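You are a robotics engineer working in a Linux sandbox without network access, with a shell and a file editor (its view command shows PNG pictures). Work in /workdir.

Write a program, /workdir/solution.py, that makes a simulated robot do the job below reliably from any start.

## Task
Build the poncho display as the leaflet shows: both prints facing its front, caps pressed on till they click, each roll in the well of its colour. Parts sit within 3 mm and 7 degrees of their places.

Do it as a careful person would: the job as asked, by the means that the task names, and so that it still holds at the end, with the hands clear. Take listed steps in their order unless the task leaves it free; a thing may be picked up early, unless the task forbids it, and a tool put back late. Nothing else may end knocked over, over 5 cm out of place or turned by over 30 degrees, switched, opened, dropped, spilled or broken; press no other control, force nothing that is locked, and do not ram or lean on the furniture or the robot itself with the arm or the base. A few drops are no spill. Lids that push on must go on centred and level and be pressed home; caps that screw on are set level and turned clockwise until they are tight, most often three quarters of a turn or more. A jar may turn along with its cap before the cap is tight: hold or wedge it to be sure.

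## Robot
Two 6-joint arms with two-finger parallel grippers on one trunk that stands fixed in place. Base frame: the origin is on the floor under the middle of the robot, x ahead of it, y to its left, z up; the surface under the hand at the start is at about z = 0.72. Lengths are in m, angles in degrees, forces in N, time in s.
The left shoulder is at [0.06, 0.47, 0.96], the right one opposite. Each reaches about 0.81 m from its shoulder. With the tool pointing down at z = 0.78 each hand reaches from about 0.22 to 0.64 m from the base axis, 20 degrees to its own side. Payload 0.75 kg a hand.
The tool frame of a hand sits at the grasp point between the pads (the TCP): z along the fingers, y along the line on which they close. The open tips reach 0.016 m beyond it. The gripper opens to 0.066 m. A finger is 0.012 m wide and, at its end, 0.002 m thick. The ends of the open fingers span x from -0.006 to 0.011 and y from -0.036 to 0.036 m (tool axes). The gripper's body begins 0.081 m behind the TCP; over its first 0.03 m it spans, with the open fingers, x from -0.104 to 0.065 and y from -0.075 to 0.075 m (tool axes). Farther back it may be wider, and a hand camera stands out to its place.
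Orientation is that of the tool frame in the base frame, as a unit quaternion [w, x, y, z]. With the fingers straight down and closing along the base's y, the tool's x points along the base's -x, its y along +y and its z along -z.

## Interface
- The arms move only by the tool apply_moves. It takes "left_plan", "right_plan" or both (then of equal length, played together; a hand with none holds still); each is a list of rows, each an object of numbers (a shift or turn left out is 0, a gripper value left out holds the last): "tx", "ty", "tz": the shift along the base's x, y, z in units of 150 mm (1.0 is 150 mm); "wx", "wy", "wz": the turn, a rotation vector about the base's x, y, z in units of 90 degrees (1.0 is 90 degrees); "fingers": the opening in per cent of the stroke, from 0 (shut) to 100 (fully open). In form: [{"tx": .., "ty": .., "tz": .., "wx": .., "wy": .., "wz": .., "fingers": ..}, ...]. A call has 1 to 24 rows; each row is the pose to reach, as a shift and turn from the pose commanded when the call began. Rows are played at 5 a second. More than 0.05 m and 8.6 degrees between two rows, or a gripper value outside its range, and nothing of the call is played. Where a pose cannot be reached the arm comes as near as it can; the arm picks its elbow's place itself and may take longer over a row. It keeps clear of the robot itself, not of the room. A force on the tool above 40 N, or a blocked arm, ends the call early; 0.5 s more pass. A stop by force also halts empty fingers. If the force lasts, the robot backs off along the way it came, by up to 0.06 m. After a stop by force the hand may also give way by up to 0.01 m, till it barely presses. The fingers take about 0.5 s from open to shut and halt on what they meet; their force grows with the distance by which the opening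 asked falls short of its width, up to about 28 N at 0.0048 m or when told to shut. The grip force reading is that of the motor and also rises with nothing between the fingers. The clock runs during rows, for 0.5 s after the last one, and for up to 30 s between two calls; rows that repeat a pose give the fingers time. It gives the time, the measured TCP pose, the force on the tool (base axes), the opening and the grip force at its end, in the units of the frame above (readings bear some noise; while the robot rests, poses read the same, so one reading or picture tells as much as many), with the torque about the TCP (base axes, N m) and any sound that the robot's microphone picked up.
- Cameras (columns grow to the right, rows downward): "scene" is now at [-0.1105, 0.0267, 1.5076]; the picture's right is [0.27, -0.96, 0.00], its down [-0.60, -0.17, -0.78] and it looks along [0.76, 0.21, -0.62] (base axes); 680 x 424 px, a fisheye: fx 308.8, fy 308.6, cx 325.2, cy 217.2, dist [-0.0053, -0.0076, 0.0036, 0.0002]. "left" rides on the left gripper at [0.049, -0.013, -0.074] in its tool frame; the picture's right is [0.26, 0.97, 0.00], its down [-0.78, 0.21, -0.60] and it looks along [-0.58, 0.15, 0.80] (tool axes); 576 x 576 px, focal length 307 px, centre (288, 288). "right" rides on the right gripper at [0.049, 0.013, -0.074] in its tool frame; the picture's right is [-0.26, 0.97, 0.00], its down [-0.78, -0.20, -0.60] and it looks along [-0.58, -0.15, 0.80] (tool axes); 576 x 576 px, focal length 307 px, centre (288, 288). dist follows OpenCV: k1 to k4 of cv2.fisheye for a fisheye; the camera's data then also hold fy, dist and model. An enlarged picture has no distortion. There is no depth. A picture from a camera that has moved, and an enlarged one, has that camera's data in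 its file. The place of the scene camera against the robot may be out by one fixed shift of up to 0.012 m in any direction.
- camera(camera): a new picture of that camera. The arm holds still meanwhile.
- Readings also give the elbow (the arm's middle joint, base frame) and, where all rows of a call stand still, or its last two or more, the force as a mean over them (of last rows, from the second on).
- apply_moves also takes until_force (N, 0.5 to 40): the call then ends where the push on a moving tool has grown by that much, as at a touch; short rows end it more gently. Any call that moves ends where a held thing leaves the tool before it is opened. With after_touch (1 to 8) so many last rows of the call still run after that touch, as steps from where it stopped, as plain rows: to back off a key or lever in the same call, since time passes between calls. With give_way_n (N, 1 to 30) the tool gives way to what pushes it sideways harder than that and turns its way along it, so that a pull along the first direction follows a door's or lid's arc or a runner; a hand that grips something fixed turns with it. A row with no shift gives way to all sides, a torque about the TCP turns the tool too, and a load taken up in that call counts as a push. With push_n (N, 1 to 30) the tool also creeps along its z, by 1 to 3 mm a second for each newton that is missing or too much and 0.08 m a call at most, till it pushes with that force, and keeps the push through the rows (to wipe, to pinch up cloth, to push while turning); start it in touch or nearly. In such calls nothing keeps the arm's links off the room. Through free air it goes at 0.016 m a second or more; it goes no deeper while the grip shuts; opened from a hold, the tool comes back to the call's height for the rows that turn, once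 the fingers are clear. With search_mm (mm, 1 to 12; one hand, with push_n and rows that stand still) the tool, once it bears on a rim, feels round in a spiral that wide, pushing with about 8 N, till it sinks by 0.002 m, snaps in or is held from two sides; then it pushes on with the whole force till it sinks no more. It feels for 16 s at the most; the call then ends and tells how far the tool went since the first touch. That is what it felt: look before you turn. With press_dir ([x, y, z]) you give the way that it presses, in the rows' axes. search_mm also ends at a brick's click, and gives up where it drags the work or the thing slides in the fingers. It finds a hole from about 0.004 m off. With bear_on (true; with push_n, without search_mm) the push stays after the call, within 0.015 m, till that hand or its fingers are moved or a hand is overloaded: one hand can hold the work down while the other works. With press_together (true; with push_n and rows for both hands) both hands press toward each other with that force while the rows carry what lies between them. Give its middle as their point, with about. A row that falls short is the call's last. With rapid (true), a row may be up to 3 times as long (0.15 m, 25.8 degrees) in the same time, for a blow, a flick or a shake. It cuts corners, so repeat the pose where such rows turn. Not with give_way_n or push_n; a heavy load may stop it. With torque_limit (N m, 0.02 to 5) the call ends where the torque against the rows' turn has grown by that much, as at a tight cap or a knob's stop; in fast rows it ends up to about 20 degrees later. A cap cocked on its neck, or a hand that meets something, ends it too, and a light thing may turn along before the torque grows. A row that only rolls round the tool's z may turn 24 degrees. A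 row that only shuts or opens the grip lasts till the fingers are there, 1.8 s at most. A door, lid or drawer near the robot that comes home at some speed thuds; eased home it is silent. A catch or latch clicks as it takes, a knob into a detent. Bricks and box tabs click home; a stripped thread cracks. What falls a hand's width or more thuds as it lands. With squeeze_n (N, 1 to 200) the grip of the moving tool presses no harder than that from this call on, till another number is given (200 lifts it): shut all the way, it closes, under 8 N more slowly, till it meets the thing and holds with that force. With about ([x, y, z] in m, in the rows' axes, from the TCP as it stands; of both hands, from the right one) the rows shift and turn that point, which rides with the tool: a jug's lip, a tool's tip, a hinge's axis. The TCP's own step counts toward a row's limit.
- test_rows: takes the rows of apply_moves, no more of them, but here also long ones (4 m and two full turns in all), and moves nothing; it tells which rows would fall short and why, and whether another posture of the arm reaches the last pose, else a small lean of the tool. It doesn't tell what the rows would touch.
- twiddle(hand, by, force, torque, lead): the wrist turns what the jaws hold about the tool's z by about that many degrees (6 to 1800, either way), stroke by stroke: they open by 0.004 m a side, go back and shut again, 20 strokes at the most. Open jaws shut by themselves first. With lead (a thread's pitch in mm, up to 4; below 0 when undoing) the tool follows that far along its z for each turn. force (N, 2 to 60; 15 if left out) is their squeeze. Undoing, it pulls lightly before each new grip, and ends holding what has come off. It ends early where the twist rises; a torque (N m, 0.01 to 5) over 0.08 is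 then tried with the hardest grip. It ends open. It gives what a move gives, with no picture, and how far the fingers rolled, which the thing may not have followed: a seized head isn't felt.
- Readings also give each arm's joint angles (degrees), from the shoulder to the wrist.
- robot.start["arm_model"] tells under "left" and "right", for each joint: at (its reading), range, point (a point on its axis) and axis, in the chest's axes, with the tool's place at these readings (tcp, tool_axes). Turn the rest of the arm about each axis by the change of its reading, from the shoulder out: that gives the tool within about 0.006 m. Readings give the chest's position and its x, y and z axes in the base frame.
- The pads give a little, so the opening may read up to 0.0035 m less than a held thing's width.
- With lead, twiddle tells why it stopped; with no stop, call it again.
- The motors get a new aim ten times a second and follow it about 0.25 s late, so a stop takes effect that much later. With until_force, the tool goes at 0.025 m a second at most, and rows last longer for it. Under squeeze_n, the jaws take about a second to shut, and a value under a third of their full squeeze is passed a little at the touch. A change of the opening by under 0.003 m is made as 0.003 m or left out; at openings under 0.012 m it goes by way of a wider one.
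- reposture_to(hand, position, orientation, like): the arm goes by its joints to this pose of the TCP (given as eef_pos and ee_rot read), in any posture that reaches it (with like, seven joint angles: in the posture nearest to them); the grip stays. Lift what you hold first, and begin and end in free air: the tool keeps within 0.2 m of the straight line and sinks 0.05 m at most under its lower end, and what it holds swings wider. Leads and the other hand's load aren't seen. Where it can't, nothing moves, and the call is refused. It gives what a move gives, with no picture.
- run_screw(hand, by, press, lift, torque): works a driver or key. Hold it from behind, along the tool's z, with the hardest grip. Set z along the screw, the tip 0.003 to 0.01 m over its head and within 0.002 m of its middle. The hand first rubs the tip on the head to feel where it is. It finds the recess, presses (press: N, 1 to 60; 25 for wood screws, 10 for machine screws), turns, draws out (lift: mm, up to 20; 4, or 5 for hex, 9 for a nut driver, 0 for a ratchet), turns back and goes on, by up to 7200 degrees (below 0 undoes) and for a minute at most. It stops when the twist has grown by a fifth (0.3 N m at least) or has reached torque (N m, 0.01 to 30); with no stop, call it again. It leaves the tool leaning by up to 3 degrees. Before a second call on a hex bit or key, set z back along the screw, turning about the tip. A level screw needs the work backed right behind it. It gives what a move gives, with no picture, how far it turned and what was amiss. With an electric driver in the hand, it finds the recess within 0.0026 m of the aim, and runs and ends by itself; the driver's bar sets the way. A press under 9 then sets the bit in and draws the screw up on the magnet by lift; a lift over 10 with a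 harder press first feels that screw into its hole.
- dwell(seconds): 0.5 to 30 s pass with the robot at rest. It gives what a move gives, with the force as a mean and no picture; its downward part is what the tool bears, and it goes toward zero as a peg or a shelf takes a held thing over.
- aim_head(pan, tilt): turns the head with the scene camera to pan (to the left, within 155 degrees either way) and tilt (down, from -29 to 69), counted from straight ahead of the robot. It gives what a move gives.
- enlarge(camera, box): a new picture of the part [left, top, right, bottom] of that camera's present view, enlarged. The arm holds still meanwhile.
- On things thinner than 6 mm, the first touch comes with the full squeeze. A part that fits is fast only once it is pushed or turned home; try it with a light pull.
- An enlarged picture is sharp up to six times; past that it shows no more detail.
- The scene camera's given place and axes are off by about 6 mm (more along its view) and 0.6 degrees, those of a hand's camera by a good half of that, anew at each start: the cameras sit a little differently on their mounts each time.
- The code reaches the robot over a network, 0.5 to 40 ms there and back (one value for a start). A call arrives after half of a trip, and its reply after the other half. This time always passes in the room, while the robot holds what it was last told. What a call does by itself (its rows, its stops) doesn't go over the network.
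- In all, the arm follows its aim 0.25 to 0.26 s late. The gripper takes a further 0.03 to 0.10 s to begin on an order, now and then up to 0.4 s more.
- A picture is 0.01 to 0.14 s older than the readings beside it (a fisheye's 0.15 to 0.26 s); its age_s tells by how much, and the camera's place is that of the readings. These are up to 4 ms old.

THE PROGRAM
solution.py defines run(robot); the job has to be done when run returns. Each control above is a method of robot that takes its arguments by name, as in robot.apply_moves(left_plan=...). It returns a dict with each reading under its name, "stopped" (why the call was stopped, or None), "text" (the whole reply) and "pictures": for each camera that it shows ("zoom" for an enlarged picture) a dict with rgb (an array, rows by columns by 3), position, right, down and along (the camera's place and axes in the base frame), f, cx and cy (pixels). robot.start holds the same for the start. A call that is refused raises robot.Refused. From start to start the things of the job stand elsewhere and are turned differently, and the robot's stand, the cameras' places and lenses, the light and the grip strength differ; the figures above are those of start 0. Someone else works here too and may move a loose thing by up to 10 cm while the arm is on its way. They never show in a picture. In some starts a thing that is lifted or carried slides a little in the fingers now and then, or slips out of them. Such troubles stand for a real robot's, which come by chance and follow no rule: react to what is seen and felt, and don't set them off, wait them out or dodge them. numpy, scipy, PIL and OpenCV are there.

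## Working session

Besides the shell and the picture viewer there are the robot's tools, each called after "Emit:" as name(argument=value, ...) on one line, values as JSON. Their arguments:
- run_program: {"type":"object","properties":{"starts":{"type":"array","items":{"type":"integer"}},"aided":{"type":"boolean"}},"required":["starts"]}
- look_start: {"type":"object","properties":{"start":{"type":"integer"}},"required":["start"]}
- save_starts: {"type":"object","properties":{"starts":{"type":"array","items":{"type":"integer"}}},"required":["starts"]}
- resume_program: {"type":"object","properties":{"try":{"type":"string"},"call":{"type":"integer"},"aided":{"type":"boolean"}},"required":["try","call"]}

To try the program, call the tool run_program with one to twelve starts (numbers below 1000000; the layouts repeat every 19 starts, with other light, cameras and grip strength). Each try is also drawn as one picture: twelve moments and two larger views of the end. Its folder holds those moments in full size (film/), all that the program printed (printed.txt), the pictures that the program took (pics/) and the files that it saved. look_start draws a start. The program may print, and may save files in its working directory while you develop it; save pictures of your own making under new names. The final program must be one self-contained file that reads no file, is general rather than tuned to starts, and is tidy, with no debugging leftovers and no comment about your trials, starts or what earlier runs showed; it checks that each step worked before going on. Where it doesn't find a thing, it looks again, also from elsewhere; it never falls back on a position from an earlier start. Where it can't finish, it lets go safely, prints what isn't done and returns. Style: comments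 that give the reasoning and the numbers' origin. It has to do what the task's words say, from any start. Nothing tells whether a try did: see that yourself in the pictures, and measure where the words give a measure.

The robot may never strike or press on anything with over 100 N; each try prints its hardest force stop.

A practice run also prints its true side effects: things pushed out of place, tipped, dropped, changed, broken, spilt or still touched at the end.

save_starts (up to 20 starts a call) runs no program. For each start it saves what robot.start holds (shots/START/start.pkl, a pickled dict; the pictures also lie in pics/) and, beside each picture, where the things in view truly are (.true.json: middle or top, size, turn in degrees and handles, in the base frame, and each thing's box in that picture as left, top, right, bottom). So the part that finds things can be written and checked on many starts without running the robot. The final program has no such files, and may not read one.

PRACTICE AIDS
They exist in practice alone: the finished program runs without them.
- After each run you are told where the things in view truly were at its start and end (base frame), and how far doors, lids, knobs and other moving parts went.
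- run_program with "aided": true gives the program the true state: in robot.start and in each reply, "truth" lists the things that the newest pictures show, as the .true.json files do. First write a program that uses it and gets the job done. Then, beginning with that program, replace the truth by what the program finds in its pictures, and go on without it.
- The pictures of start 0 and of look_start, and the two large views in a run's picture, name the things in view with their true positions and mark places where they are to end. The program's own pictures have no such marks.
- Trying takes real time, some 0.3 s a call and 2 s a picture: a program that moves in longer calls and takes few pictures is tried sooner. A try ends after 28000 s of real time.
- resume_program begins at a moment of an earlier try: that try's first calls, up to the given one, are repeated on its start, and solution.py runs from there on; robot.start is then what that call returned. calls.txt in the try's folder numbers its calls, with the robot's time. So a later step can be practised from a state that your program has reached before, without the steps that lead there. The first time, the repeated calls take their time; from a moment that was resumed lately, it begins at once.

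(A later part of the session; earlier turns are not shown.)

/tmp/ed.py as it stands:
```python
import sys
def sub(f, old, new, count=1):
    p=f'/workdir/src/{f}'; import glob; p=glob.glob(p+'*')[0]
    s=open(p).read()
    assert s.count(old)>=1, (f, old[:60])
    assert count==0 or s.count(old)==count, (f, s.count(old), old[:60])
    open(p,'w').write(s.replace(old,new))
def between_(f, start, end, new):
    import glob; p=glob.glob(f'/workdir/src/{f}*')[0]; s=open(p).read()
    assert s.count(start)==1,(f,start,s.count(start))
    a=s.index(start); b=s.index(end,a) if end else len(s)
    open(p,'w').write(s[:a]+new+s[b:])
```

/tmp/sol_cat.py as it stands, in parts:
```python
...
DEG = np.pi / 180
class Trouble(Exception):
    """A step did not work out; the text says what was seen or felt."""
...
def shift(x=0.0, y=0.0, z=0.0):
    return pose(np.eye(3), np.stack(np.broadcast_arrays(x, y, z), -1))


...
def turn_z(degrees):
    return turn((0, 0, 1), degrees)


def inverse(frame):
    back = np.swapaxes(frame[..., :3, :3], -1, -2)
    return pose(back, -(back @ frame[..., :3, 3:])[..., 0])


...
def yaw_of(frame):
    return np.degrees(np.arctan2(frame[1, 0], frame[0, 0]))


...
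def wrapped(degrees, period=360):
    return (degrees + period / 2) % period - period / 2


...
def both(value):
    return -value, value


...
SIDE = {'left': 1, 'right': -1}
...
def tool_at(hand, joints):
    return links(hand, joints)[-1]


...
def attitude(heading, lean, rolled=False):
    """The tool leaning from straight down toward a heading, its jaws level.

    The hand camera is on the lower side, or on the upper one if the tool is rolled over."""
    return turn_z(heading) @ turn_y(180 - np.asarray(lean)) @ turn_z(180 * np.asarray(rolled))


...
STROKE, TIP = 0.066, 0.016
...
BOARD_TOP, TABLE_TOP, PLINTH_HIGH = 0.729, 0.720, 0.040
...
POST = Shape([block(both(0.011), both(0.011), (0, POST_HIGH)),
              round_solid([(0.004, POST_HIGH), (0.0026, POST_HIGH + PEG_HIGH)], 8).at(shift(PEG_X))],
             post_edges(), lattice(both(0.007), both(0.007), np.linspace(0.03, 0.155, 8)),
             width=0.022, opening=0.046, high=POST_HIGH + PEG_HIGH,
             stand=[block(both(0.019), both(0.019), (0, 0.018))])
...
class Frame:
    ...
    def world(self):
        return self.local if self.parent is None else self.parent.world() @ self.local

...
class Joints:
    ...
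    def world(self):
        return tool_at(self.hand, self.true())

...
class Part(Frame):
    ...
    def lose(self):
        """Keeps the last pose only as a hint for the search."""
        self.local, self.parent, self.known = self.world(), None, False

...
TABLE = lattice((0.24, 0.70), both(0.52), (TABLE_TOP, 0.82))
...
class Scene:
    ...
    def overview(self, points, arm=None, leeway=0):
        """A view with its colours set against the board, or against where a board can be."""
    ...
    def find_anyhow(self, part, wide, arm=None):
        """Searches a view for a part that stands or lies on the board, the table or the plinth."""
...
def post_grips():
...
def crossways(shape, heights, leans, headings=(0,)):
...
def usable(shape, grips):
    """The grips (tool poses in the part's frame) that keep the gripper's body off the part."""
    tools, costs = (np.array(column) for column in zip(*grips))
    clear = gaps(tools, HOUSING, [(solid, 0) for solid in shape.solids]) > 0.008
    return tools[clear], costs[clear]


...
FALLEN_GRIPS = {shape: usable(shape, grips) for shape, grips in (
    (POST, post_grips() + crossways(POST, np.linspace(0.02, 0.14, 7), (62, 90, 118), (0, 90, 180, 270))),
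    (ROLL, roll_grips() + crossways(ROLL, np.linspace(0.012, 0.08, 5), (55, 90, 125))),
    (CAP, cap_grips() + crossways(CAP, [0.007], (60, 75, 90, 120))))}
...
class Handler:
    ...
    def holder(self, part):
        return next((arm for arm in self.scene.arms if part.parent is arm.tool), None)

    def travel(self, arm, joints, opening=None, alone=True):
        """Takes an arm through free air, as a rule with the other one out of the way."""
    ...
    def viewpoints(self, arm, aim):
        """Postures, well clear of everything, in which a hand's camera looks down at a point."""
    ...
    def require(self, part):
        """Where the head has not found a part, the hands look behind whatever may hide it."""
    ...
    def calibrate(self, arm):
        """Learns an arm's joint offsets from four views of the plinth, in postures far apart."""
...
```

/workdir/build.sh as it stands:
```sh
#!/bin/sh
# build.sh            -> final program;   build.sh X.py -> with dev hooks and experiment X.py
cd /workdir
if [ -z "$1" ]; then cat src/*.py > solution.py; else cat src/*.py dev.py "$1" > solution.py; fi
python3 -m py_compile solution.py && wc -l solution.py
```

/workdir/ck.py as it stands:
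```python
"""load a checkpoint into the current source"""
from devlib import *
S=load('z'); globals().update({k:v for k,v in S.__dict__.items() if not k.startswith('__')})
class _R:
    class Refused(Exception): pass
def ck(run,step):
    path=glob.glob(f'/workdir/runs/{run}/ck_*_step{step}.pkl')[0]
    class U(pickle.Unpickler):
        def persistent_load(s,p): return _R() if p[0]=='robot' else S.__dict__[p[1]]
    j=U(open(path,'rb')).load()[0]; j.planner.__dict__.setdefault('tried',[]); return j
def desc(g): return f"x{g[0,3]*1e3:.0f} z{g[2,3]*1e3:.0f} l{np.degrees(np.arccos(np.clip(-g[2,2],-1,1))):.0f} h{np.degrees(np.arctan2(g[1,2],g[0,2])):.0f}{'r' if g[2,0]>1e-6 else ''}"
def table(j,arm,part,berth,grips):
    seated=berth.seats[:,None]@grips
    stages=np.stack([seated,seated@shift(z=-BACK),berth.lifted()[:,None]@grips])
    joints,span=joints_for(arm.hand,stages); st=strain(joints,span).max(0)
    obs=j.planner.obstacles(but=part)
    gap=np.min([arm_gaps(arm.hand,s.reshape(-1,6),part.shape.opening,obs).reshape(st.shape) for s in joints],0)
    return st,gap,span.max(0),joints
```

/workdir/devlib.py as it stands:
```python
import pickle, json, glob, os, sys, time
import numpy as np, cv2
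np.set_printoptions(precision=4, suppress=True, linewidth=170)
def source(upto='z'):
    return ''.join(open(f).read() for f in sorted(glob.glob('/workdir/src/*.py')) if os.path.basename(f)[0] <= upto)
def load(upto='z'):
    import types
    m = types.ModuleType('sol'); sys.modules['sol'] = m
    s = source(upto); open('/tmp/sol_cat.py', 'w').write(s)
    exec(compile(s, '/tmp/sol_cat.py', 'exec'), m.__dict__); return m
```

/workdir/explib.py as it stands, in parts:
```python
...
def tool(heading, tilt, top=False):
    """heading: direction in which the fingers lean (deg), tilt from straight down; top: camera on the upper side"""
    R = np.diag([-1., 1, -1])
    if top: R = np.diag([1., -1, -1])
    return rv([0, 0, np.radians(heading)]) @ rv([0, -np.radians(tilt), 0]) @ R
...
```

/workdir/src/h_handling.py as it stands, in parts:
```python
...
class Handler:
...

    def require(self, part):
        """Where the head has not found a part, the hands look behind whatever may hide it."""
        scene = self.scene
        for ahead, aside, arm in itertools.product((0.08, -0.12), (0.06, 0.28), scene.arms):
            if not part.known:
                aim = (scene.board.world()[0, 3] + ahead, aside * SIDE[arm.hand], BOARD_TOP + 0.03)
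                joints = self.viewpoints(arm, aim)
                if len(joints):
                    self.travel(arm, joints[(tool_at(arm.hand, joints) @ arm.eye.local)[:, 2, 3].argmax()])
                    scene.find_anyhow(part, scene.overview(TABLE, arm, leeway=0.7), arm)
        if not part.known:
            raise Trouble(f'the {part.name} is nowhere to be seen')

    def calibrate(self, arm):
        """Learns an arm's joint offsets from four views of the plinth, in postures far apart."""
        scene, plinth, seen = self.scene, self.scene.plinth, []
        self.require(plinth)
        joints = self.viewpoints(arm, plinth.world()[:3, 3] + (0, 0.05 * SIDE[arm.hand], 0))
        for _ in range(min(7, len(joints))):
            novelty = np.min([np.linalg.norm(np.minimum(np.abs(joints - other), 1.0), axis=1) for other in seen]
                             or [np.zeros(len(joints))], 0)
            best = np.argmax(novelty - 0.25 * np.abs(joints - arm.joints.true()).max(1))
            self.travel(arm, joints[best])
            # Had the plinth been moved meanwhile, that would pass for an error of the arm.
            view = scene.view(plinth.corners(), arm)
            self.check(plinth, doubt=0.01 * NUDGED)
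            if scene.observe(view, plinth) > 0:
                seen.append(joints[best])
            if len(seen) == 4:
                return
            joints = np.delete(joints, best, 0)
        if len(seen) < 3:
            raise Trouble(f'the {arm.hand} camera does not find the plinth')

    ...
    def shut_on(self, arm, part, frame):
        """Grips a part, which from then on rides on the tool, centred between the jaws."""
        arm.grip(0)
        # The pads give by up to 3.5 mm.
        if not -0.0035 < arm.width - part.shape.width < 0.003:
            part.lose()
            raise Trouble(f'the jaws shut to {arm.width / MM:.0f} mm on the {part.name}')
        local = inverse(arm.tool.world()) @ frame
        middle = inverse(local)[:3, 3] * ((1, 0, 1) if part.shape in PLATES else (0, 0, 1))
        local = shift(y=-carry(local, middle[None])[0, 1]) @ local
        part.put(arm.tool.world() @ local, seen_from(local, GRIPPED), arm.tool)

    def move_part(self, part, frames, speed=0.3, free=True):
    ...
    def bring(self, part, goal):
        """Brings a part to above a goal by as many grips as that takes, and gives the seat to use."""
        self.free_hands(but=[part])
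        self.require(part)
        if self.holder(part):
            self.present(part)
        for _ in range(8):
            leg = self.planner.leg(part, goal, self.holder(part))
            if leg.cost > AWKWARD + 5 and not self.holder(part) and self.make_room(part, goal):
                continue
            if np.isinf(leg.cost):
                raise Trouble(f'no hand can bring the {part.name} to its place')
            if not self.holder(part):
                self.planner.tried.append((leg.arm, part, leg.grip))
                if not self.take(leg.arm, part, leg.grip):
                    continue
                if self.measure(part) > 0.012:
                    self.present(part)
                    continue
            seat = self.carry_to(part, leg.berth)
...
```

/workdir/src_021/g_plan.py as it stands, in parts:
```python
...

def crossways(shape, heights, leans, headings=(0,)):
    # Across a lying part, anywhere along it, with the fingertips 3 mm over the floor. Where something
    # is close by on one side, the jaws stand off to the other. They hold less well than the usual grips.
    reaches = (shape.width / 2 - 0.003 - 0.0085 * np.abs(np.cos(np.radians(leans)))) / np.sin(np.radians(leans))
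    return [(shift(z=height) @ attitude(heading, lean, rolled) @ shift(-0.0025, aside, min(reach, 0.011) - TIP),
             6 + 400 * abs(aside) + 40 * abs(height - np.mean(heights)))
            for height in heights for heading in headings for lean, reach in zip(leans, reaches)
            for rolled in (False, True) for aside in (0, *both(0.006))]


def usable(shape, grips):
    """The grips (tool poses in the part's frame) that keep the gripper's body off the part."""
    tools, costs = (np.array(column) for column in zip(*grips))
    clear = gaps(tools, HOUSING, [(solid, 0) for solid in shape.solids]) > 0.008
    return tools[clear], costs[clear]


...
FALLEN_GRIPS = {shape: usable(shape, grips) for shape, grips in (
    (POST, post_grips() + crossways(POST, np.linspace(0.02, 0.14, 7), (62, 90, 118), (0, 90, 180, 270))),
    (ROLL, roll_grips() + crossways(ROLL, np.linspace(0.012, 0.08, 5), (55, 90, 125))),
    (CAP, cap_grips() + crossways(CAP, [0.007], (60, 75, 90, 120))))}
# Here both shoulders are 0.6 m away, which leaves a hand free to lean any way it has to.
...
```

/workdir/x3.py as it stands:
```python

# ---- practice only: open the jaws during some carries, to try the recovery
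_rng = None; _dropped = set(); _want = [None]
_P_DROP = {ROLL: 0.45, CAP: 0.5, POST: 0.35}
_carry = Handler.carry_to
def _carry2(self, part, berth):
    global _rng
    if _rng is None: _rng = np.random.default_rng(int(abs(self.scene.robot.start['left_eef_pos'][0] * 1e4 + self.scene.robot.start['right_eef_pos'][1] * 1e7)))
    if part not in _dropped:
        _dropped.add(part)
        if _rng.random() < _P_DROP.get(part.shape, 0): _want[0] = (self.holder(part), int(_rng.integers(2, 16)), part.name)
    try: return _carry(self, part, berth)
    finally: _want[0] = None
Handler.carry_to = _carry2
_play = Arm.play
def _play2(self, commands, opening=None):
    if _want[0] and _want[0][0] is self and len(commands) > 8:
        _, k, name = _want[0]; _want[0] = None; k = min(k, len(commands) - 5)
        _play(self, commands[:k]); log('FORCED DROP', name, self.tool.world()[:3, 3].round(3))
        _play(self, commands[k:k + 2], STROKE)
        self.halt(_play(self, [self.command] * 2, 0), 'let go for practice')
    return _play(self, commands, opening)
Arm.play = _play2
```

```bash
cd /workdir; cat > /tmp/e.py <<'EOF'
import sys; sys.path.insert(0,'/tmp')
from ed import *
between_('g_', "def crossways(", "def usable(", '''def crossways(shape, heights, leans, headings=(0,)):
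    # Across a lying part, anywhere along it, with the fingertips 3 mm over the floor. Where something is
    # close by, the jaws stand off or the hand banks away from it. They hold less well than the usual grips.
    grips = []
    for height, heading, lean in itertools.product(heights, headings, leans):
        bank = abs(wrapped(heading, 90)) * DEG
        depth = shape.width / 2 - 0.003 - 0.0085 * abs(np.cos(lean * DEG)) - 0.019 * np.sin(bank)
        reach = min(depth / np.sin(lean * DEG) / np.cos(bank), 0.011)
        grips += [(shift(z=height) @ attitude(heading, lean, rolled) @ shift(-0.0025, aside, reach - TIP),
                   6 + 400 * abs(aside) + 40 * abs(height - np.mean(heights)) + 25 * bank)
                  for rolled in (False, True) for aside in (0, *both(0.006))]
    return grips


''')
sub('g_', """    (POST, post_grips() + crossways(POST, np.linspace(0.02, 0.14, 7), (62, 90, 118), (0, 90, 180, 270))),
""", """    (POST, post_grips() + crossways(POST, np.linspace(0.02, 0.14, 7), (62, 90, 118),
                                    [side + bank for side in range(0, 360, 90) for bank in (0, *both(27))])),
""")
sub('h_', """        local = inverse(arm.tool.world()) @ frame
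        middle =""", """        local = inverse(arm.tool.world()) @ frame
        if part.shape is POST:
            # The pads turn it square with them.
            local = local @ turn_z(wrapped(yaw_of(inverse(local) @ turn_z(90)), 90))
        middle =""")
between_('h_', "    def require(self, part):", "    def calibrate(", '''    def require(self, part):
        """Where the head has not found a part, the hands look behind whatever may hide it."""
        scene = self.scene
        aims = [(arm, (scene.board.world()[0, 3] + ahead, aside * SIDE[arm.hand], BOARD_TOP + 0.03))
                for ahead, aside, arm in itertools.product((0.08, -0.12), (0.06, 0.28), scene.arms)]
        for arm, aim in sorted(aims, key=lambda entry: np.linalg.norm(entry[1] - part.world()[:3, 3])):
            if not part.known and len(joints := self.viewpoints(arm, aim)):
                self.travel(arm, joints[(tool_at(arm.hand, joints) @ arm.eye.local)[:, 2, 3].argmax()])
                scene.find_anyhow(part, scene.overview(TABLE, arm, leeway=0.7), arm)
        if not part.known:
            raise Trouble(f'the {part.name} is nowhere to be seen')

''')
sub('h_', """        for _ in range(8):
            leg = self.planner.leg(part, goal, self.holder(part))
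""", """        for legs in range(8):
            leg = self.planner.leg(part, goal, self.holder(part))
""")
sub('h_', """            if np.isinf(leg.cost):
                raise Trouble(f'no hand can bring""", """            if np.isinf(leg.cost) and not legs and not self.holder(part):
                # From afar, and half hidden, it may only seem to lie out of reach.
                part.lose()
                self.require(part)
                continue
            if np.isinf(leg.cost):
                raise Trouble(f'no hand can bring""")
EOF
python3 /tmp/e.py; python3 - <<'EOF'
import sys; sys.path.insert(0,'/workdir')
from ck import *
local=inverse(shift(z=.08)@attitude(27,90))
l2=local @ turn_z(wrapped(yaw_of(inverse(local) @ turn_z(90)), 90)); print(l2.round(2))
local=inverse(shift(z=.08)@attitude(90-27,62,True))
l2=local @ turn_z(wrapped(yaw_of(inverse(local) @ turn_z(90)), 90)); print(l2.round(2))
print({k:len(v[0]) for k,v in zip('prc',FALLEN_GRIPS.values())})
EOF
(python3 drop.py post 40 0 q) & python3 dry.py 0 1 2 3 4 5 6 7 8 9 | cut -c1-420; wait
```

```text
[[ 0.    0.   -1.    0.08]
 [ 0.    1.    0.    0.  ]
 [ 1.    0.    0.   -0.  ]
 [ 0.    0.    0.    1.  ]]
[[-0.    0.47  0.88 -0.07]
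 [ 1.   -0.    0.   -0.  ]
 [ 0.    0.88 -0.47  0.04]
 [ 0.    0.    0.    1.  ]]
{'p': 1848, 'r': 194, 'c': 36}
post <15 0.55 <40 0.95 finite 0.975 cpu 1.5 4.3 rest 0.75
The display is built.
0 sim 677s cpu 31s slide21->(0.475,-0.003) pos:R2[x0 z130 l60] pos:R0[x0 z50 l49] sig:R4[x-22 z120 l22r] cap:R6[x-4 z21 l50] cap:R1[x1 z20 l10] str:R8[x0 z33 l0]s str:R1[x-53 z33 l55r] yel:L11[x0 z55 l0]r yel:R7[x0 z75 l40] ora:L8[x0 z55 l12]r ora:R4[x0 z64 l49] red:L5[x0 z55 l31]r red:R1[x0 z55 l40] gre:L13[x-3 z92 l35] blu:L5[x-4 z65 l70r] pur:L1[x0 z55 l67]
The display is built.
1 sim 626s cpu 22s slide84->(0.440,0.024) pos:R4[x0 z50 l49]r pos:L0[x0 z50 l49] pos:R0[x0 z110 l25] sig:R3[x68 z120 l44r] cap:R9[x2 z19 l0]r cap:L3[x3 z19 l10r] cap:R1[x-0 z21 l20] str:L3[x-27 z33 l0] pur:L1[x0 z55 l49r] blu:L2[x-3 z69 l35] gre:L3[x-2 z61 l22] yel:L3[x-2 z61 l22] ora:L4[x-2 z61 l22] red:L1[x0 z55 l67]
The display is built.
2 sim 681s cpu 30s slide50->(0.428,0.001) pos:R1[x0 z130 l60] pos:R0[x0 z110 l25] sig:R1[x-22 z120 l22] cap:R6[x3 z22 l40] cap:R1[x0 z20 l10] str:R7[x0 z33 l0]s str:R2[x0 z33 l44r] yel:L6[x0 z55 l0]r yel:R2[x0 z64 l40r] ora:L7[x0 z55 l0]r ora:R3[x-3 z67 l52r] red:L5[x0 z55 l31]r red:R1[x0 z55 l40] gre:L2[x0 z64 l40] blu:L3[x0 z64 l49] pur:L0[x0 z55 l67]
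The display is built.
3 sim 672s cpu 28s slide38->(0.473,0.019) pos:R4[x0 z130 l60] pos:R0[x0 z110 l25] sig:R6[x-22 z120 l0]s sig:R0[x-45 z120 l33r] cap:R8[x2 z19 l0]r cap:L3[x1 z22 l30] cap:R1[x1 z20 l10] str:R10[x27 z33 l11]s str:R1[x-53 z33 l55r] ora:L8[x0 z55 l0]r ora:R4[x0 z64 l58r] red:L5[x0 z55 l31]r red:R1[x0 z55 l40] yel:L12[x1 z88 l70] gre:L6[x-3 z69 l35] blu:L4[x0 z64 l49] pur:L1[x0 z55 l67]
The display is built.
4 sim 630s cpu 19s slide69->(0.483,-0.007) pos:R5[x0 z70 l37]r pos:L0[x0 z90 l49] pos:R0[x0 z50 l49] sig:R4[x68 z120 l55r] cap:R10[x-2 z22 l30]r cap:L2[x-0 z21 l20] cap:R2[x-0 z21 l20] str:R4[x0 z33 l22r] pur:L4[x0 z55 l22]r pur:R0[x0 z55 l31] blu:L3[x0 z64 l40] gre:L2[x-3 z69 l35] yel:L3[x0 z64 l31] ora:L3[x-2 z61 l22] red:L1[x0 z64 l67]
The display is built.
5 sim 573s cpu 18s pos:R4[x0 z50 l49]r pos:L0[x0 z50 l49] pos:R0[x0 z90 l25] sig:R2[x45 z120 l44r] cap:R7[x0 z20 l10]r cap:L1[x-0 z20 l10] cap:R1[x0 z20 l10] str:R2[x27 z33 l0] pur:L3[x0 z64 l58r] blu:L2[x-3 z69 l35] gre:L3[x0 z64 l31] yel:L3[x2 z61 l22] ora:L4[x-2 z61 l22] red:L1[x0 z55 l67]
The display is built.
6 sim 682s cpu 29s slide76->(0.430,-0.000) pos:R1[x0 z130 l60] pos:R0[x0 z110 l25] sig:R1[x-22 z120 l22] cap:R5[x-7 z19 l40r] cap:R1[x0 z20 l10] str:R7[x0 z33 l0]s str:R2[x0 z33 l44r] yel:L6[x0 z55 l0]r yel:R2[x0 z64 l40r] ora:L7[x0 z55 l0]r ora:R3[x-3 z67 l52r] red:L5[x0 z55 l31]r red:R1[x0 z55 l40] gre:L2[x0 z64 l40] blu:L3[x0 z64 l49] pur:L0[x0 z55 l67]
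The display is built.
7 sim 617s cpu 22s slide71->(0.430,0.073) pos:R4[x0 z50 l49]r pos:L0[x0 z50 l49] pos:R0[x0 z110 l25] sig:R4[x68 z120 l44r] cap:R6[x2 z19 l0]r cap:L1[x-1 z20 l10] cap:R2[x-0 z21 l20] str:L3[x0 z33 l0] pur:L0[x0 z55 l31] blu:L3[x-2 z61 l22] gre:L3[x-2 z61 l22] yel:L3[x-2 z61 l22] ora:L3[x-4 z67 l52] red:L1[x0 z55 l67]
The display is built.
8 sim 636s cpu 20s slide61->(0.490,-0.000) pos:R4[x0 z90 l49]r pos:L0[x0 z50 l49] pos:R0[x0 z110 l25] sig:R4[x68 z120 l66r] cap:R11[x2 z19 l0]r cap:L6[x-2 z22 l40] cap:R2[x0 z21 l20] str:L4[x0 z33 l22r] pur:L4[x0 z55 l22]r pur:R0[x0 z55 l31] blu:L3[x0 z64 l40] gre:L2[x-3 z69 l35] yel:L3[x0 z64 l31] ora:L3[x-2 z61 l22] red:L0[x0 z55 l67]
The display is built.
9 sim 585s cpu 21s pos:R4[x0 z50 l49]r pos:L0[x0 z50 l49] pos:R0[x0 z90 l25] sig:R3[x45 z120 l44r] cap:R7[x-1 z20 l10]r cap:L2[x-1 z20 l10] cap:R1[x-0 z21 l20] str:L2[x-27 z33 l0] pur:L1[x0 z55 l58r] blu:L2[x-3 z69 l35] gre:L3[x0 z64 l31] yel:L3[x-2 z61 l22] ora:L4[x-2 z61 l22] red:L1[x0 z55 l67]
```

```bash
cd /workdir; cp x3.py /tmp/x3_drop.py; : > x3.py; python3 dry.py 10 11 12 13 14 | cut -c1-120 & python3 dry.py 15 16 17 18 | cut -c1-120; wait; ./build.sh x3.py; rm -rf src_022; cp -r src src_022; grep -c "FORCED" solution.py
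```

```text
The display is built.
15 sim 621s cpu 21s slide48->(0.430,-0.001) pos:R4[x0 z50 l49]r pos:L0[x0 z50 l49] pos:R0[x0 z50 l49] sig:R2[x45 z120 l4
The display is built.
16 sim 623s cpu 22s slide63->(0.443,-0.002) pos:R4[x0 z50 l49]r pos:L0[x0 z50 l49] pos:R0[x0 z110 l25] sig:R2[x45 z120 l
The display is built.
17 sim 673s cpu 32s slide57->(0.432,-0.001) pos:R1[x0 z130 l60] pos:R0[x0 z90 l25] sig:R1[x-45 z120 l22r] cap:R7[x2 z19 
The display is built.
18 sim 672s cpu 22s slide50->(0.549,-0.076) slide66->(0.483,-0.075) pos:R5[x0 z70 l37]r pos:L0[x0 z90 l49] pos:R0[x0 z70
The display is built.
10 sim 570s cpu 22s pos:R4[x0 z50 l49]r pos:L0[x0 z50 l49] pos:R0[x0 z110 l25] sig:R3[x45 z120 l44r] cap:R7[x1 z20 l10]r
The display is built.
11 sim 689s cpu 31s slide28->(0.475,-0.003) pos:R2[x0 z130 l60] pos:R0[x0 z90 l25] sig:R4[x-22 z120 l22r] cap:R12[x1 z19
The display is built.
12 sim 616s cpu 22s slide117->(0.431,-0.017) pos:R4[x0 z50 l49]r pos:L0[x0 z90 l25] pos:R0[x0 z50 l49] sig:R2[x45 z120 l
The display is built.
13 sim 573s cpu 19s pos:R4[x0 z50 l49]r pos:L0[x0 z50 l49] pos:R0[x0 z90 l25] sig:R2[x45 z120 l44r] cap:R9[x2 z19 l0]r c
The display is built.
14 sim 747s cpu 33s slide38->(0.529,0.028) pos:R5[x0 z130 l60]r pos:L0[x0 z90 l49] pos:R1[x0 z110 l25] sig:R9[x-45 z120 
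2745 solution.py
0
```

Emit:
run_program(starts=[128,132,122,126,137,133,136,121,125,131,130,147])

```text
start 128: the program ran to its end; ended at 1073 s after 632 calls; force stops 0; side effects: none; picture: runs/022_start128/film.png
truly, at the start (base frame, m): display plinth middle [0.567, 0.033, 0.749], turned 70.0 degrees; display sign middle [0.509, -0.172, 0.797], turned -180.0 degrees; shelf strip middle [0.389, 0.048, 0.749], turned -90.0 degrees; grooved post middle [0.584, -0.252, 0.812], turned -180.0 degrees; grooved post middle [0.499, -0.252, 0.812], turned -180.0 degrees; red poncho roll middle [0.404, 0.288, 0.776], turned -90.0 degrees; orange poncho roll middle [0.584, 0.288, 0.776], turned -90.0 degrees; yellow poncho roll middle [0.494, 0.288, 0.776], turned -90.0 degrees; green poncho roll middle [0.403, 0.378, 0.776], turned -90.0 degrees; blue poncho roll middle [0.583, 0.378, 0.776], turned -90.0 degrees; purple poncho roll middle [0.493, 0.378, 0.776], turned -90.0 degrees; drop cap middle [0.39, -0.221, 0.746], turned -77.0 degrees; drop cap middle [0.39, -0.287, 0.746], turned -46.0 degrees; grey parts board middle [0.504, 0.048, 0.733], turned -90.0 degrees
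truly, at the end (base frame, m): display plinth middle [0.5, 0.033, 0.749], turned 90.0 degrees; display sign middle [0.45, 0.032, 0.837], turned 90.0 degrees; shelf strip middle [0.559, 0.033, 0.777], turned 90.0 degrees; grooved post middle [0.45, -0.107, 0.832], turned 90.0 degrees; grooved post middle [0.45, 0.173, 0.832], turned -89.0 degrees; red poncho roll middle [0.513, -0.091, 0.796], turned 165.0 degrees; orange poncho roll middle [0.512, -0.041, 0.796], turned -75.0 degrees; yellow poncho roll middle [0.513, 0.007, 0.796], turned -120.0 degrees; green poncho roll middle [0.512, 0.059, 0.796], turned 120.0 degrees; blue poncho roll middle [0.513, 0.107, 0.796], turned -120.0 degrees; purple poncho roll middle [0.513, 0.157, 0.796], turned -120.0 degrees; drop cap middle [0.45, 0.175, 0.925], turned -91.0 degrees; drop cap middle [0.45, -0.109, 0.924], turned -135.0 degrees
fit_strip: the strip has slid in the fingers
The display is built.

start 132: the program ran to its end; ended at 1048 s after 631 calls; force stops 0; side effects: none; picture: runs/022_start132/film.png
truly, at the start (base frame, m): display plinth middle [0.599, -0.077, 0.749], turned -94.0 degrees; display sign middle [0.493, -0.33, 0.797], turned -180.0 degrees; shelf strip middle [0.373, -0.11, 0.749], turned -90.0 degrees; grooved post middle [0.568, -0.41, 0.812], turned -180.0 degrees; grooved post middle [0.483, -0.41, 0.812], turned -180.0 degrees; red poncho roll middle [0.388, 0.13, 0.776], turned -90.0 degrees; orange poncho roll middle [0.568, 0.13, 0.776], turned -90.0 degrees; yellow poncho roll middle [0.478, 0.13, 0.776], turned -90.0 degrees; green poncho roll middle [0.388, 0.22, 0.776], turned -90.0 degrees; blue poncho roll middle [0.568, 0.22, 0.776], turned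 -90.0 degrees; purple poncho roll middle [0.478, 0.22, 0.776], turned -90.0 degrees; drop cap middle [0.388, -0.395, 0.746], turned 90.0 degrees; drop cap middle [0.386, -0.454, 0.746], turned 89.0 degrees; grey parts board middle [0.488, -0.11, 0.733], turned -90.0 degrees
truly, at the end (base frame, m): display plinth middle [0.483, -0.072, 0.749], turned -91.0 degrees; display sign middle [0.534, -0.072, 0.837], turned -91.0 degrees; shelf strip middle [0.426, -0.07, 0.777], turned -91.0 degrees; grooved post middle [0.536, 0.068, 0.832], turned -91.0 degrees; grooved post middle [0.531, -0.212, 0.832], turned 89.0 degrees; red poncho roll middle [0.474, 0.053, 0.796], turned -61.0 degrees; orange poncho roll middle [0.474, 0.003, 0.796], turned -75.0 degrees; yellow poncho roll middle [0.472, -0.047, 0.796], turned -50.0 degrees; green poncho roll middle [0.472, -0.097, 0.796], turned 15.0 degrees; blue poncho roll middle [0.471, -0.146, 0.796], turned -144.0 degrees; purple poncho roll middle [0.47, -0.195, 0.796], turned -78.0 degrees; drop cap middle [0.535, 0.07, 0.925], turned 59.0 degrees; drop cap middle [0.531, -0.214, 0.925], turned -61.0 degrees
fit_post: the post does not sit right
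fit_sign: the sign has slid in the fingers
fit_cap: stopped in row 4 (left hand): the held thing left the tool; the commanded pose is now the measured one
The display is built.

start 122: the program ran to its end; ended at 849 s after 495 calls; force stops 0; side effects: none; picture: runs/022_start122/film.png
truly, at the start (base frame, m): display plinth middle [0.55, 0.01, 0.749], turned -90.0 degrees; display sign middle [0.505, -0.21, 0.797], turned -180.0 degrees; shelf strip middle [0.385, 0.01, 0.749], turned -90.0 degrees; grooved post middle [0.58, -0.29, 0.812], turned 180.0 degrees; grooved post middle [0.495, -0.29, 0.812], turned 180.0 degrees; red poncho roll middle [0.4, 0.25, 0.776], turned -90.0 degrees; orange poncho roll middle [0.58, 0.25, 0.776], turned -90.0 degrees; yellow poncho roll middle [0.49, 0.25, 0.776], turned -90.0 degrees; green poncho roll middle [0.4, 0.34, 0.776], turned -90.0 degrees; blue poncho roll middle [0.58, 0.34, 0.776], turned -90.0 degrees; purple poncho roll middle [0.49, 0.34, 0.776], turned -90.0 degrees; drop cap middle [0.4, -0.275, 0.746], turned 90.0 degrees; drop cap middle [0.41, -0.348, 0.746], turned -33.0 degrees; grey parts board middle [0.5, 0.01, 0.733], turned -90.0 degrees
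truly, at the end (base frame, m): display plinth middle [0.499, 0.003, 0.749], turned -90.0 degrees; display sign middle [0.549, 0.003, 0.837], turned -90.0 degrees; shelf strip middle [0.441, 0.002, 0.777], turned -90.0 degrees; grooved post middle [0.549, 0.143, 0.832], turned -90.0 degrees; grooved post middle [0.55, -0.137, 0.832], turned 90.0 degrees; red poncho roll middle [0.487, 0.127, 0.796], turned 150.0 degrees; orange poncho roll middle [0.487, 0.077, 0.796], turned -60.0 degrees; yellow poncho roll middle [0.488, 0.026, 0.796], turned -44.0 degrees; green poncho roll middle [0.488, -0.024, 0.796], turned 1.0 degrees; blue poncho roll middle [0.488, -0.073, 0.796], turned -74.0 degrees; purple poncho roll middle [0.488, -0.123, 0.796], turned -104.0 degrees; drop cap middle [0.549, 0.145, 0.924], turned 90.0 degrees; drop cap middle [0.55, -0.139, 0.925], turned 89.0 degrees
The display is built.

start 126: the program ran to its end; ended at 911 s after 537 calls; force stops 0; side effects: none; picture: runs/022_start126/film.png
truly, at the start (base frame, m): display plinth middle [0.548, -0.01, 0.749], turned -88.0 degrees; display sign middle [0.45, -0.272, 0.797], turned -179.0 degrees; shelf strip middle [0.327, -0.054, 0.749], turned -89.0 degrees; grooved post middle [0.526, -0.351, 0.812], turned -179.0 degrees; grooved post middle [0.441, -0.352, 0.812], turned -179.0 degrees; red poncho roll middle [0.339, 0.187, 0.776], turned -89.0 degrees; orange poncho roll middle [0.519, 0.189, 0.776], turned -89.0 degrees; yellow poncho roll middle [0.429, 0.188, 0.776], turned -89.0 degrees; green poncho roll middle [0.337, 0.277, 0.776], turned -89.0 degrees; blue poncho roll middle [0.517, 0.279, 0.776], turned -89.0 degrees; purple poncho roll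 middle [0.427, 0.278, 0.776], turned -89.0 degrees; drop cap middle [0.329, -0.342, 0.746], turned -7.0 degrees; drop cap middle [0.347, -0.408, 0.746], turned 91.0 degrees; grey parts board middle [0.442, -0.052, 0.733], turned -89.0 degrees
truly, at the end (base frame, m): display plinth middle [0.438, -0.017, 0.749], turned -89.0 degrees; display sign middle [0.488, -0.015, 0.837], turned -89.0 degrees; shelf strip middle [0.38, -0.018, 0.777], turned -89.0 degrees; grooved post middle [0.486, 0.124, 0.832], turned -89.0 degrees; grooved post middle [0.49, -0.156, 0.832], turned 91.0 degrees; red poncho roll middle [0.425, 0.107, 0.796], turned -29.0 degrees; orange poncho roll middle [0.426, 0.057, 0.796], turned -74.0 degrees; yellow poncho roll middle [0.427, 0.007, 0.796], turned -44.0 degrees; green poncho roll middle [0.427, -0.043, 0.796], turned 3.0 degrees; blue poncho roll middle [0.428, -0.093, 0.796], turned -44.0 degrees; purple poncho roll middle [0.429, -0.143, 0.796], turned -35.0 degrees; drop cap middle [0.486, 0.126, 0.924], turned -70.0 degrees; drop cap middle [0.49, -0.158, 0.925], turned -59.0 degrees
fit_post: the post does not sit right
The display is built.

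start 137: the program ran to its end; ended at 877 s after 515 calls; force stops 0; side effects: none; picture: runs/022_start137/film.png
truly, at the start (base frame, m): display plinth middle [0.543, -0.041, 0.749], turned -90.0 degrees; display sign middle [0.499, -0.262, 0.797], turned -180.0 degrees; shelf strip middle [0.378, -0.042, 0.749], turned -90.0 degrees; grooved post middle [0.575, -0.341, 0.812], turned -180.0 degrees; grooved post middle [0.49, -0.342, 0.812], turned -180.0 degrees; red poncho roll middle [0.392, 0.198, 0.776], turned -90.0 degrees; orange poncho roll middle [0.572, 0.199, 0.776], turned -90.0 degrees; yellow poncho roll middle [0.482, 0.198, 0.776], turned -90.0 degrees; green poncho roll middle [0.391, 0.288, 0.776], turned -90.0 degrees; blue poncho roll middle [0.571, 0.289, 0.776], turned -90.0 degrees; purple poncho roll middle [0.481, 0.288, 0.776], turned -90.0 degrees; drop cap middle [0.395, -0.327, 0.746], turned 90.0 degrees; drop cap middle [0.395, -0.397, 0.746], turned 90.0 degrees; grey parts board middle [0.493, -0.042, 0.733], turned -90.0 degrees
truly, at the end (base frame, m): display plinth middle [0.487, -0.011, 0.749], turned -90.0 degrees; display sign middle [0.537, -0.011, 0.837], turned -89.0 degrees; shelf strip middle [0.43, -0.011, 0.777], turned -90.0 degrees; grooved post middle [0.536, 0.129, 0.832], turned -90.0 degrees; grooved post middle [0.538, -0.151, 0.832], turned 91.0 degrees; red poncho roll middle [0.475, 0.113, 0.796], turned -179.0 degrees; orange poncho roll middle [0.474, 0.064, 0.796], turned -74.0 degrees; yellow poncho roll middle [0.475, 0.014, 0.796], turned -58.0 degrees; green poncho roll middle [0.476, -0.037, 0.796], turned 1.0 degrees; blue poncho roll middle [0.477, -0.087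, 0.796], turned -73.0 degrees; purple poncho roll middle [0.477, -0.136, 0.796], turned -103.0 degrees; drop cap middle [0.536, 0.131, 0.925], turned -113.0 degrees; drop cap middle [0.538, -0.153, 0.924], turned 62.0 degrees
fit_cap: the cap is not where it should be
The display is built.

start 133: the program ran to its end; ended at 1041 s after 611 calls; force stops 0; side effects: none; picture: runs/022_start133/film.png
truly, at the start (base frame, m): display plinth middle [0.493, 0.007, 0.749], turned 82.0 degrees; display sign middle [0.453, -0.233, 0.797], turned 179.0 degrees; shelf strip middle [0.335, -0.012, 0.749], turned -91.0 degrees; grooved post middle [0.527, -0.314, 0.812], turned 179.0 degrees; grooved post middle [0.442, -0.313, 0.812], turned 179.0 degrees; red poncho roll middle [0.353, 0.228, 0.776], turned -91.0 degrees; orange poncho roll middle [0.533, 0.226, 0.776], turned -91.0 degrees; yellow poncho roll middle [0.443, 0.227, 0.776], turned -91.0 degrees; green poncho roll middle [0.355, 0.318, 0.776], turned -91.0 degrees; blue poncho roll middle [0.535, 0.316, 0.776], turned -91.0 degrees; purple poncho roll middle [0.445, 0.317, 0.776], turned -91.0 degrees; drop cap middle [0.347, -0.297, 0.746], turned 89.0 degrees; drop cap middle [0.363, -0.356, 0.746], turned 109.0 degrees; grey parts board middle [0.45, -0.013, 0.733], turned -91.0 degrees
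truly, at the end (base frame, m): display plinth middle [0.444, 0.003, 0.749], turned 89.0 degrees; display sign middle [0.395, 0.005, 0.837], turned 89.0 degrees; shelf strip middle [0.502, 0.004, 0.777], turned 89.0 degrees; grooved post middle [0.393, -0.136, 0.832], turned 89.0 degrees; grooved post middle [0.396, 0.144, 0.832], turned -91.0 degrees; red poncho roll middle [0.455, -0.122, 0.796], turned 13.0 degrees; orange poncho roll middle [0.456, -0.071, 0.796], turned 179.0 degrees; yellow poncho roll middle [0.455, -0.023, 0.796], turned -2.0 degrees; green poncho roll middle [0.456, 0.027, 0.796], turned 119.0 degrees; blue poncho roll middle [0.458, 0.077, 0.796], turned -121.0 degrees; purple poncho roll middle [0.458, 0.128, 0.796], turned -106.0 degrees; drop cap middle [0.395, 0.146, 0.925], turned 89.0 degrees; drop cap middle [0.393, -0.138, 0.924], turned 36.0 degrees
fit_sign: the sign has slid in the fingers
fit_sign: the sign has slid in the fingers
The display is built.

start 136: the program ran to its end; ended at 894 s after 509 calls; force stops 0; side effects: none; picture: runs/022_start136/film.png
truly, at the start (base frame, m): display plinth middle [0.487, 0.055, 0.749], turned 75.0 degrees; display sign middle [0.452, -0.18, 0.797], turned 178.0 degrees; shelf strip middle [0.339, 0.043, 0.749], turned -92.0 degrees; grooved post middle [0.525, -0.263, 0.812], turned 178.0 degrees; grooved post middle [0.44, -0.26, 0.812], turned 178.0 degrees; red poncho roll middle [0.362, 0.283, 0.776], turned -92.0 degrees; orange poncho roll middle [0.542, 0.277, 0.776], turned -92.0 degrees; yellow poncho roll middle [0.452, 0.28, 0.776], turned -92.0 degrees; green poncho roll middle [0.365, 0.373, 0.776], turned -92.0 degrees; blue poncho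 roll middle [0.545, 0.367, 0.776], turned -92.0 degrees; purple poncho roll middle [0.455, 0.37, 0.776], turned -92.0 degrees; drop cap middle [0.365, -0.218, 0.746], turned -81.0 degrees; drop cap middle [0.343, -0.312, 0.746], turned 88.0 degrees; grey parts board middle [0.454, 0.04, 0.733], turned -92.0 degrees
truly, at the end (base frame, m): display plinth middle [0.476, 0.008, 0.749], turned 91.0 degrees; display sign middle [0.426, 0.007, 0.837], turned 91.0 degrees; shelf strip middle [0.534, 0.01, 0.777], turned 91.0 degrees; grooved post middle [0.429, -0.133, 0.832], turned 91.0 degrees; grooved post middle [0.423, 0.147, 0.832], turned -89.0 degrees; red poncho roll middle [0.492, -0.117, 0.796], turned -76.0 degrees; orange poncho roll middle [0.49, -0.066, 0.796], turned -31.0 degrees; yellow poncho roll middle [0.489, -0.017, 0.796], turned 153.0 degrees; green poncho roll middle [0.487, 0.033, 0.796], turned 104.0 degrees; blue poncho roll middle [0.486, 0.084, 0.796], turned -121.0 degrees; purple poncho roll middle [0.485, 0.134, 0.796], turned 105.0 degrees; drop cap middle [0.423, 0.149, 0.925], turned -80.0 degrees; drop cap middle [0.429, -0.135, 0.924], turned 15.0 degrees
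The display is built.

start 121: the program ran to its end; ended at 829 s after 500 calls; force stops 0; side effects: none; picture: runs/022_start121/film.png
truly, at the start (base frame, m): display plinth middle [0.486, 0.116, 0.749], turned -60.0 degrees; display sign middle [0.444, -0.127, 0.797], turned 180.0 degrees; shelf strip middle [0.325, 0.093, 0.749], turned -90.0 degrees; grooved post middle [0.519, -0.208, 0.812], turned 180.0 degrees; grooved post middle [0.434, -0.207, 0.812], turned 180.0 degrees; red poncho roll middle [0.341, 0.333, 0.776], turned -90.0 degrees; orange poncho roll middle [0.521, 0.332, 0.776], turned -90.0 degrees; yellow poncho roll middle [0.431, 0.333, 0.776], turned -90.0 degrees; green poncho roll middle [0.341, 0.423, 0.776], turned -90.0 degrees; blue poncho roll middle [0.521, 0.422, 0.776], turned -90.0 degrees; purple poncho roll middle [0.431, 0.423, 0.776], turned -90.0 degrees; drop cap middle [0.347, -0.164, 0.746], turned 73.0 degrees; drop cap middle [0.338, -0.262, 0.746], turned 90.0 degrees; grey parts board middle [0.44, 0.093, 0.733], turned -90.0 degrees
truly, at the end (base frame, m): display plinth middle [0.44, 0.073, 0.749], turned -88.0 degrees; display sign middle [0.49, 0.074, 0.837], turned -88.0 degrees; shelf strip middle [0.382, 0.07, 0.777], turned -88.0 degrees; grooved post middle [0.484, 0.215, 0.832], turned -88.0 degrees; grooved post middle [0.495, -0.065, 0.832], turned 92.0 degrees; red poncho roll middle [0.422, 0.197, 0.796], turned 122.0 degrees; orange poncho roll middle [0.425, 0.146, 0.796], turned -58.0 degrees; yellow poncho roll middle [0.428, 0.096, 0.796], turned -28.0 degrees; green poncho roll middle [0.43, 0.046, 0.796], turned 3.0 degrees; blue poncho roll middle [0.432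, -0.004, 0.796], turned 2.0 degrees; purple poncho roll middle [0.434, -0.054, 0.796], turned -28.0 degrees; drop cap middle [0.484, 0.217, 0.925], turned 120.0 degrees; drop cap middle [0.496, -0.067, 0.924], turned -44.0 degrees
The display is built.

start 125: the program ran to its end; ended at 954 s after 549 calls; force stops 0; side effects: none; picture: runs/022_start125/film.png
truly, at the start (base frame, m): display plinth middle [0.479, 0.024, 0.749], turned 73.0 degrees; display sign middle [0.453, -0.218, 0.797], turned 179.0 degrees; shelf strip middle [0.335, 0.003, 0.749], turned -91.0 degrees; grooved post middle [0.527, -0.299, 0.812], turned 179.0 degrees; grooved post middle [0.442, -0.298, 0.812], turned 179.0 degrees; red poncho roll middle [0.353, 0.243, 0.776], turned -91.0 degrees; orange poncho roll middle [0.533, 0.241, 0.776], turned -91.0 degrees; yellow poncho roll middle [0.443, 0.242, 0.776], turned -91.0 degrees; green poncho roll middle [0.354, 0.333, 0.776], turned -91.0 degrees; blue poncho roll middle [0.534, 0.331, 0.776], turned -91.0 degrees; purple poncho roll middle [0.444, 0.332, 0.776], turned -91.0 degrees; drop cap middle [0.35, -0.256, 0.746], turned 104.0 degrees; drop cap middle [0.347, -0.352, 0.746], turned 89.0 degrees; grey parts board middle [0.45, 0.002, 0.733], turned -91.0 degrees
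truly, at the end (base frame, m): display plinth middle [0.471, -0.015, 0.749], turned 96.0 degrees; display sign middle [0.421, -0.02, 0.837], turned 96.0 degrees; shelf strip middle [0.529, -0.009, 0.777], turned 96.0 degrees; grooved post middle [0.435, -0.159, 0.832], turned 96.0 degrees; grooved post middle [0.407, 0.12, 0.832], turned -84.0 degrees; red poncho roll middle [0.496, -0.138, 0.796], turned -40.0 degrees; orange poncho roll middle [0.49, -0.088, 0.796], turned -42.0 degrees; yellow poncho roll middle [0.486, -0.038, 0.796], turned -115.0 degrees; green poncho roll middle [0.481, 0.011, 0.796], turned 126.0 degrees; blue poncho roll middle [0.476, 0.061, 0.796], turned -115.0 degrees; purple poncho roll middle [0.471, 0.111, 0.796], turned -100.0 degrees; drop cap middle [0.407, 0.122, 0.924], turned -139.0 degrees; drop cap middle [0.435, -0.161, 0.925], turned 21.0 degrees
fit_cap: the cap is not where it should be
fit_roll: the yellow roll has slid in the fingers
The display is built.

start 131: the program ran to its end; ended at 917 s after 511 calls; force stops 0; side effects: none; picture: runs/022_start131/film.png
truly, at the start (base frame, m): display plinth middle [0.489, -0.006, 0.749], turned 109.0 degrees; display sign middle [0.395, -0.22, 0.797], turned 179.0 degrees; shelf strip middle [0.277, 0.001, 0.749], turned -91.0 degrees; grooved post middle [0.469, -0.301, 0.812], turned 179.0 degrees; grooved post middle [0.384, -0.3, 0.812], turned 179.0 degrees; red poncho roll middle [0.295, 0.241, 0.776], turned -91.0 degrees; orange poncho roll middle [0.475, 0.239, 0.776], turned -91.0 degrees; yellow poncho roll middle [0.385, 0.24, 0.776], turned -91.0 degrees; green poncho roll middle [0.296, 0.331, 0.776], turned -91.0 degrees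; blue poncho roll middle [0.476, 0.329, 0.776], turned -91.0 degrees; purple poncho roll middle [0.386, 0.33, 0.776], turned -91.0 degrees; drop cap middle [0.289, -0.253, 0.746], turned -174.0 degrees; drop cap middle [0.269, -0.353, 0.746], turned 30.0 degrees; grey parts board middle [0.392, 0.0, 0.733], turned -91.0 degrees
truly, at the end (base frame, m): display plinth middle [0.433, -0.007, 0.749], turned 91.0 degrees; display sign middle [0.383, -0.007, 0.837], turned 91.0 degrees; shelf strip middle [0.491, -0.006, 0.777], turned 91.0 degrees; grooved post middle [0.386, -0.148, 0.832], turned 91.0 degrees; grooved post middle [0.38, 0.133, 0.832], turned -89.0 degrees; red poncho roll middle [0.447, -0.131, 0.796], turned -15.0 degrees; orange poncho roll middle [0.446, -0.081, 0.796], turned 165.0 degrees; yellow poncho roll middle [0.445, -0.032, 0.796], turned 75.0 degrees; green poncho roll middle [0.444, 0.018, 0.796], turned -119.0 degrees; blue poncho roll middle [0.444, 0.067, 0.796], turned -90.0 degrees; purple poncho roll middle [0.443, 0.117, 0.796], turned -74.0 degrees; drop cap middle [0.38, 0.135, 0.924], turned -176.0 degrees; drop cap middle [0.386, -0.15, 0.924], turned 137.0 degrees
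The display is built.

start 130: the program ran to its end; ended at 885 s after 511 calls; force stops 0; side effects: none; picture: runs/022_start130/film.png
truly, at the start (base frame, m): display plinth middle [0.504, 0.016, 0.749], turned -92.0 degrees; display sign middle [0.452, -0.202, 0.797], turned 178.0 degrees; shelf strip middle [0.339, 0.022, 0.749], turned -92.0 degrees; grooved post middle [0.524, -0.285, 0.812], turned 178.0 degrees; grooved post middle [0.439, -0.282, 0.812], turned 178.0 degrees; red poncho roll middle [0.363, 0.261, 0.776], turned -92.0 degrees; orange poncho roll middle [0.543, 0.255, 0.776], turned -92.0 degrees; yellow poncho roll middle [0.453, 0.258, 0.776], turned -92.0 degrees; green poncho roll middle [0.366, 0.351, 0.776], turned -92.0 degrees; blue poncho roll middle [0.546, 0.345, 0.776], turned -92.0 degrees; purple poncho roll middle [0.456, 0.348, 0.776], turned -92.0 degrees; drop cap middle [0.345, -0.264, 0.746], turned 88.0 degrees; drop cap middle [0.342, -0.334, 0.746], turned 88.0 degrees; grey parts board middle [0.454, 0.018, 0.733], turned -92.0 degrees
truly, at the end (base frame, m): display plinth middle [0.448, 0.004, 0.749], turned -92.0 degrees; display sign middle [0.498, 0.004, 0.837], turned -92.0 degrees; shelf strip middle [0.391, 0.006, 0.777], turned -92.0 degrees; grooved post middle [0.502, 0.143, 0.832], turned -92.0 degrees; grooved post middle [0.494, -0.137, 0.832], turned 88.0 degrees; red poncho roll middle [0.44, 0.129, 0.796], turned -33.0 degrees; orange poncho roll middle [0.439, 0.079, 0.796], turned -34.0 degrees; yellow poncho roll middle [0.438, 0.029, 0.796], turned -34.0 degrees; green poncho roll middle [0.436, -0.021, 0.796], turned 11.0 degrees; blue poncho roll middle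 [0.435, -0.071, 0.796], turned -64.0 degrees; purple poncho roll middle [0.433, -0.121, 0.796], turned -34.0 degrees; drop cap middle [0.502, 0.145, 0.924], turned -94.0 degrees; drop cap middle [0.493, -0.139, 0.924], turned -3.0 degrees
fit_post: the post has slid in the fingers
The display is built.

start 147: the program ran to its end; ended at 2183 s after 1163 calls; force stops 0; side effects: display blue on the floor; picture: runs/022_start147/film.png
truly, at the start (base frame, m): display plinth middle [0.567, 0.033, 0.749], turned 70.0 degrees; display sign middle [0.509, -0.172, 0.797], turned -180.0 degrees; shelf strip middle [0.389, 0.048, 0.749], turned -90.0 degrees; grooved post middle [0.584, -0.252, 0.812], turned -180.0 degrees; grooved post middle [0.499, -0.252, 0.812], turned -180.0 degrees; red poncho roll middle [0.404, 0.288, 0.776], turned -90.0 degrees; orange poncho roll middle [0.584, 0.288, 0.776], turned -90.0 degrees; yellow poncho roll middle [0.494, 0.288, 0.776], turned -90.0 degrees; green poncho roll middle [0.403, 0.378, 0.776], turned -90.0 degrees; blue poncho roll middle [0.583, 0.378, 0.776], turned -90.0 degrees; purple poncho roll middle [0.493, 0.378, 0.776], turned -90.0 degrees; drop cap middle [0.39, -0.221, 0.746], turned -77.0 degrees; drop cap middle [0.39, -0.287, 0.746], turned -46.0 degrees; grey parts board middle [0.504, 0.048, 0.733], turned -90.0 degrees
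truly, at the end (base frame, m): display plinth middle [0.524, 0.031, 0.749], turned 86.0 degrees; display sign middle [0.475, 0.036, 0.837], turned 86.0 degrees; shelf strip middle [0.583, 0.028, 0.777], turned 86.0 degrees; grooved post middle [0.465, -0.104, 0.832], turned 86.0 degrees; grooved post middle [0.485, 0.175, 0.832], turned -94.0 degrees; red poncho roll middle [0.528, -0.094, 0.796], turned -79.0 degrees; orange poncho roll middle [0.53, -0.045, 0.796], turned -80.0 degrees; yellow poncho roll middle [0.492, 0.287, 0.776], turned -90.0 degrees; green poncho roll middle [0.539, 0.056, 0.796], turned -139.0 degrees; blue poncho roll middle [-0.139, 0.59, 0.019], turned 99.0 degrees; purple poncho roll middle [0.547, 0.155, 0.796], turned -109.0 degrees; drop cap middle [0.485, 0.177, 0.925], turned -97.0 degrees; drop cap middle [0.465, -0.106, 0.925], turned 82.0 degrees
fit_roll: no hand can bring the yellow roll to its place
fit_roll: no hand can bring the yellow roll to its place
fit_roll: no hand can bring the yellow roll to its place
fit_roll: no hand can bring the yellow roll to its place
fit_roll: no hand can bring the yellow roll to its place
fit_roll: no hand can bring the yellow roll to its place
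fit_roll: stopped in row 4 (left hand): the held thing left the tool; the commanded pose is now the measured one
fit_roll: the blue roll is nowhere to be seen
fit_roll: the blue roll is nowhere to be seen
fit_roll: the blue roll is nowhere to be seen
fit_roll: the blue roll is nowhere to be seen
fit_roll: the blue roll is nowhere to be seen
fit_roll: no hand can bring the yellow roll to its place
fit_roll: no hand can bring the yellow roll to its place
fit_roll: no hand can bring the yellow roll to its place
fit_roll: no hand can bring the yellow roll to its place
fit_roll: no hand can bring the yellow roll to its place
fit_roll: no hand can bring the yellow roll to its place
fit_roll: the blue roll is nowhere to be seen
fit_roll: the blue roll is nowhere to be seen
fit_roll: the blue roll is nowhere to be seen
fit_roll: the blue roll is nowhere to be seen
fit_roll: the blue roll is nowhere to be seen
fit_roll: the blue roll is nowhere to be seen
Not in place: yellow roll, blue roll
```

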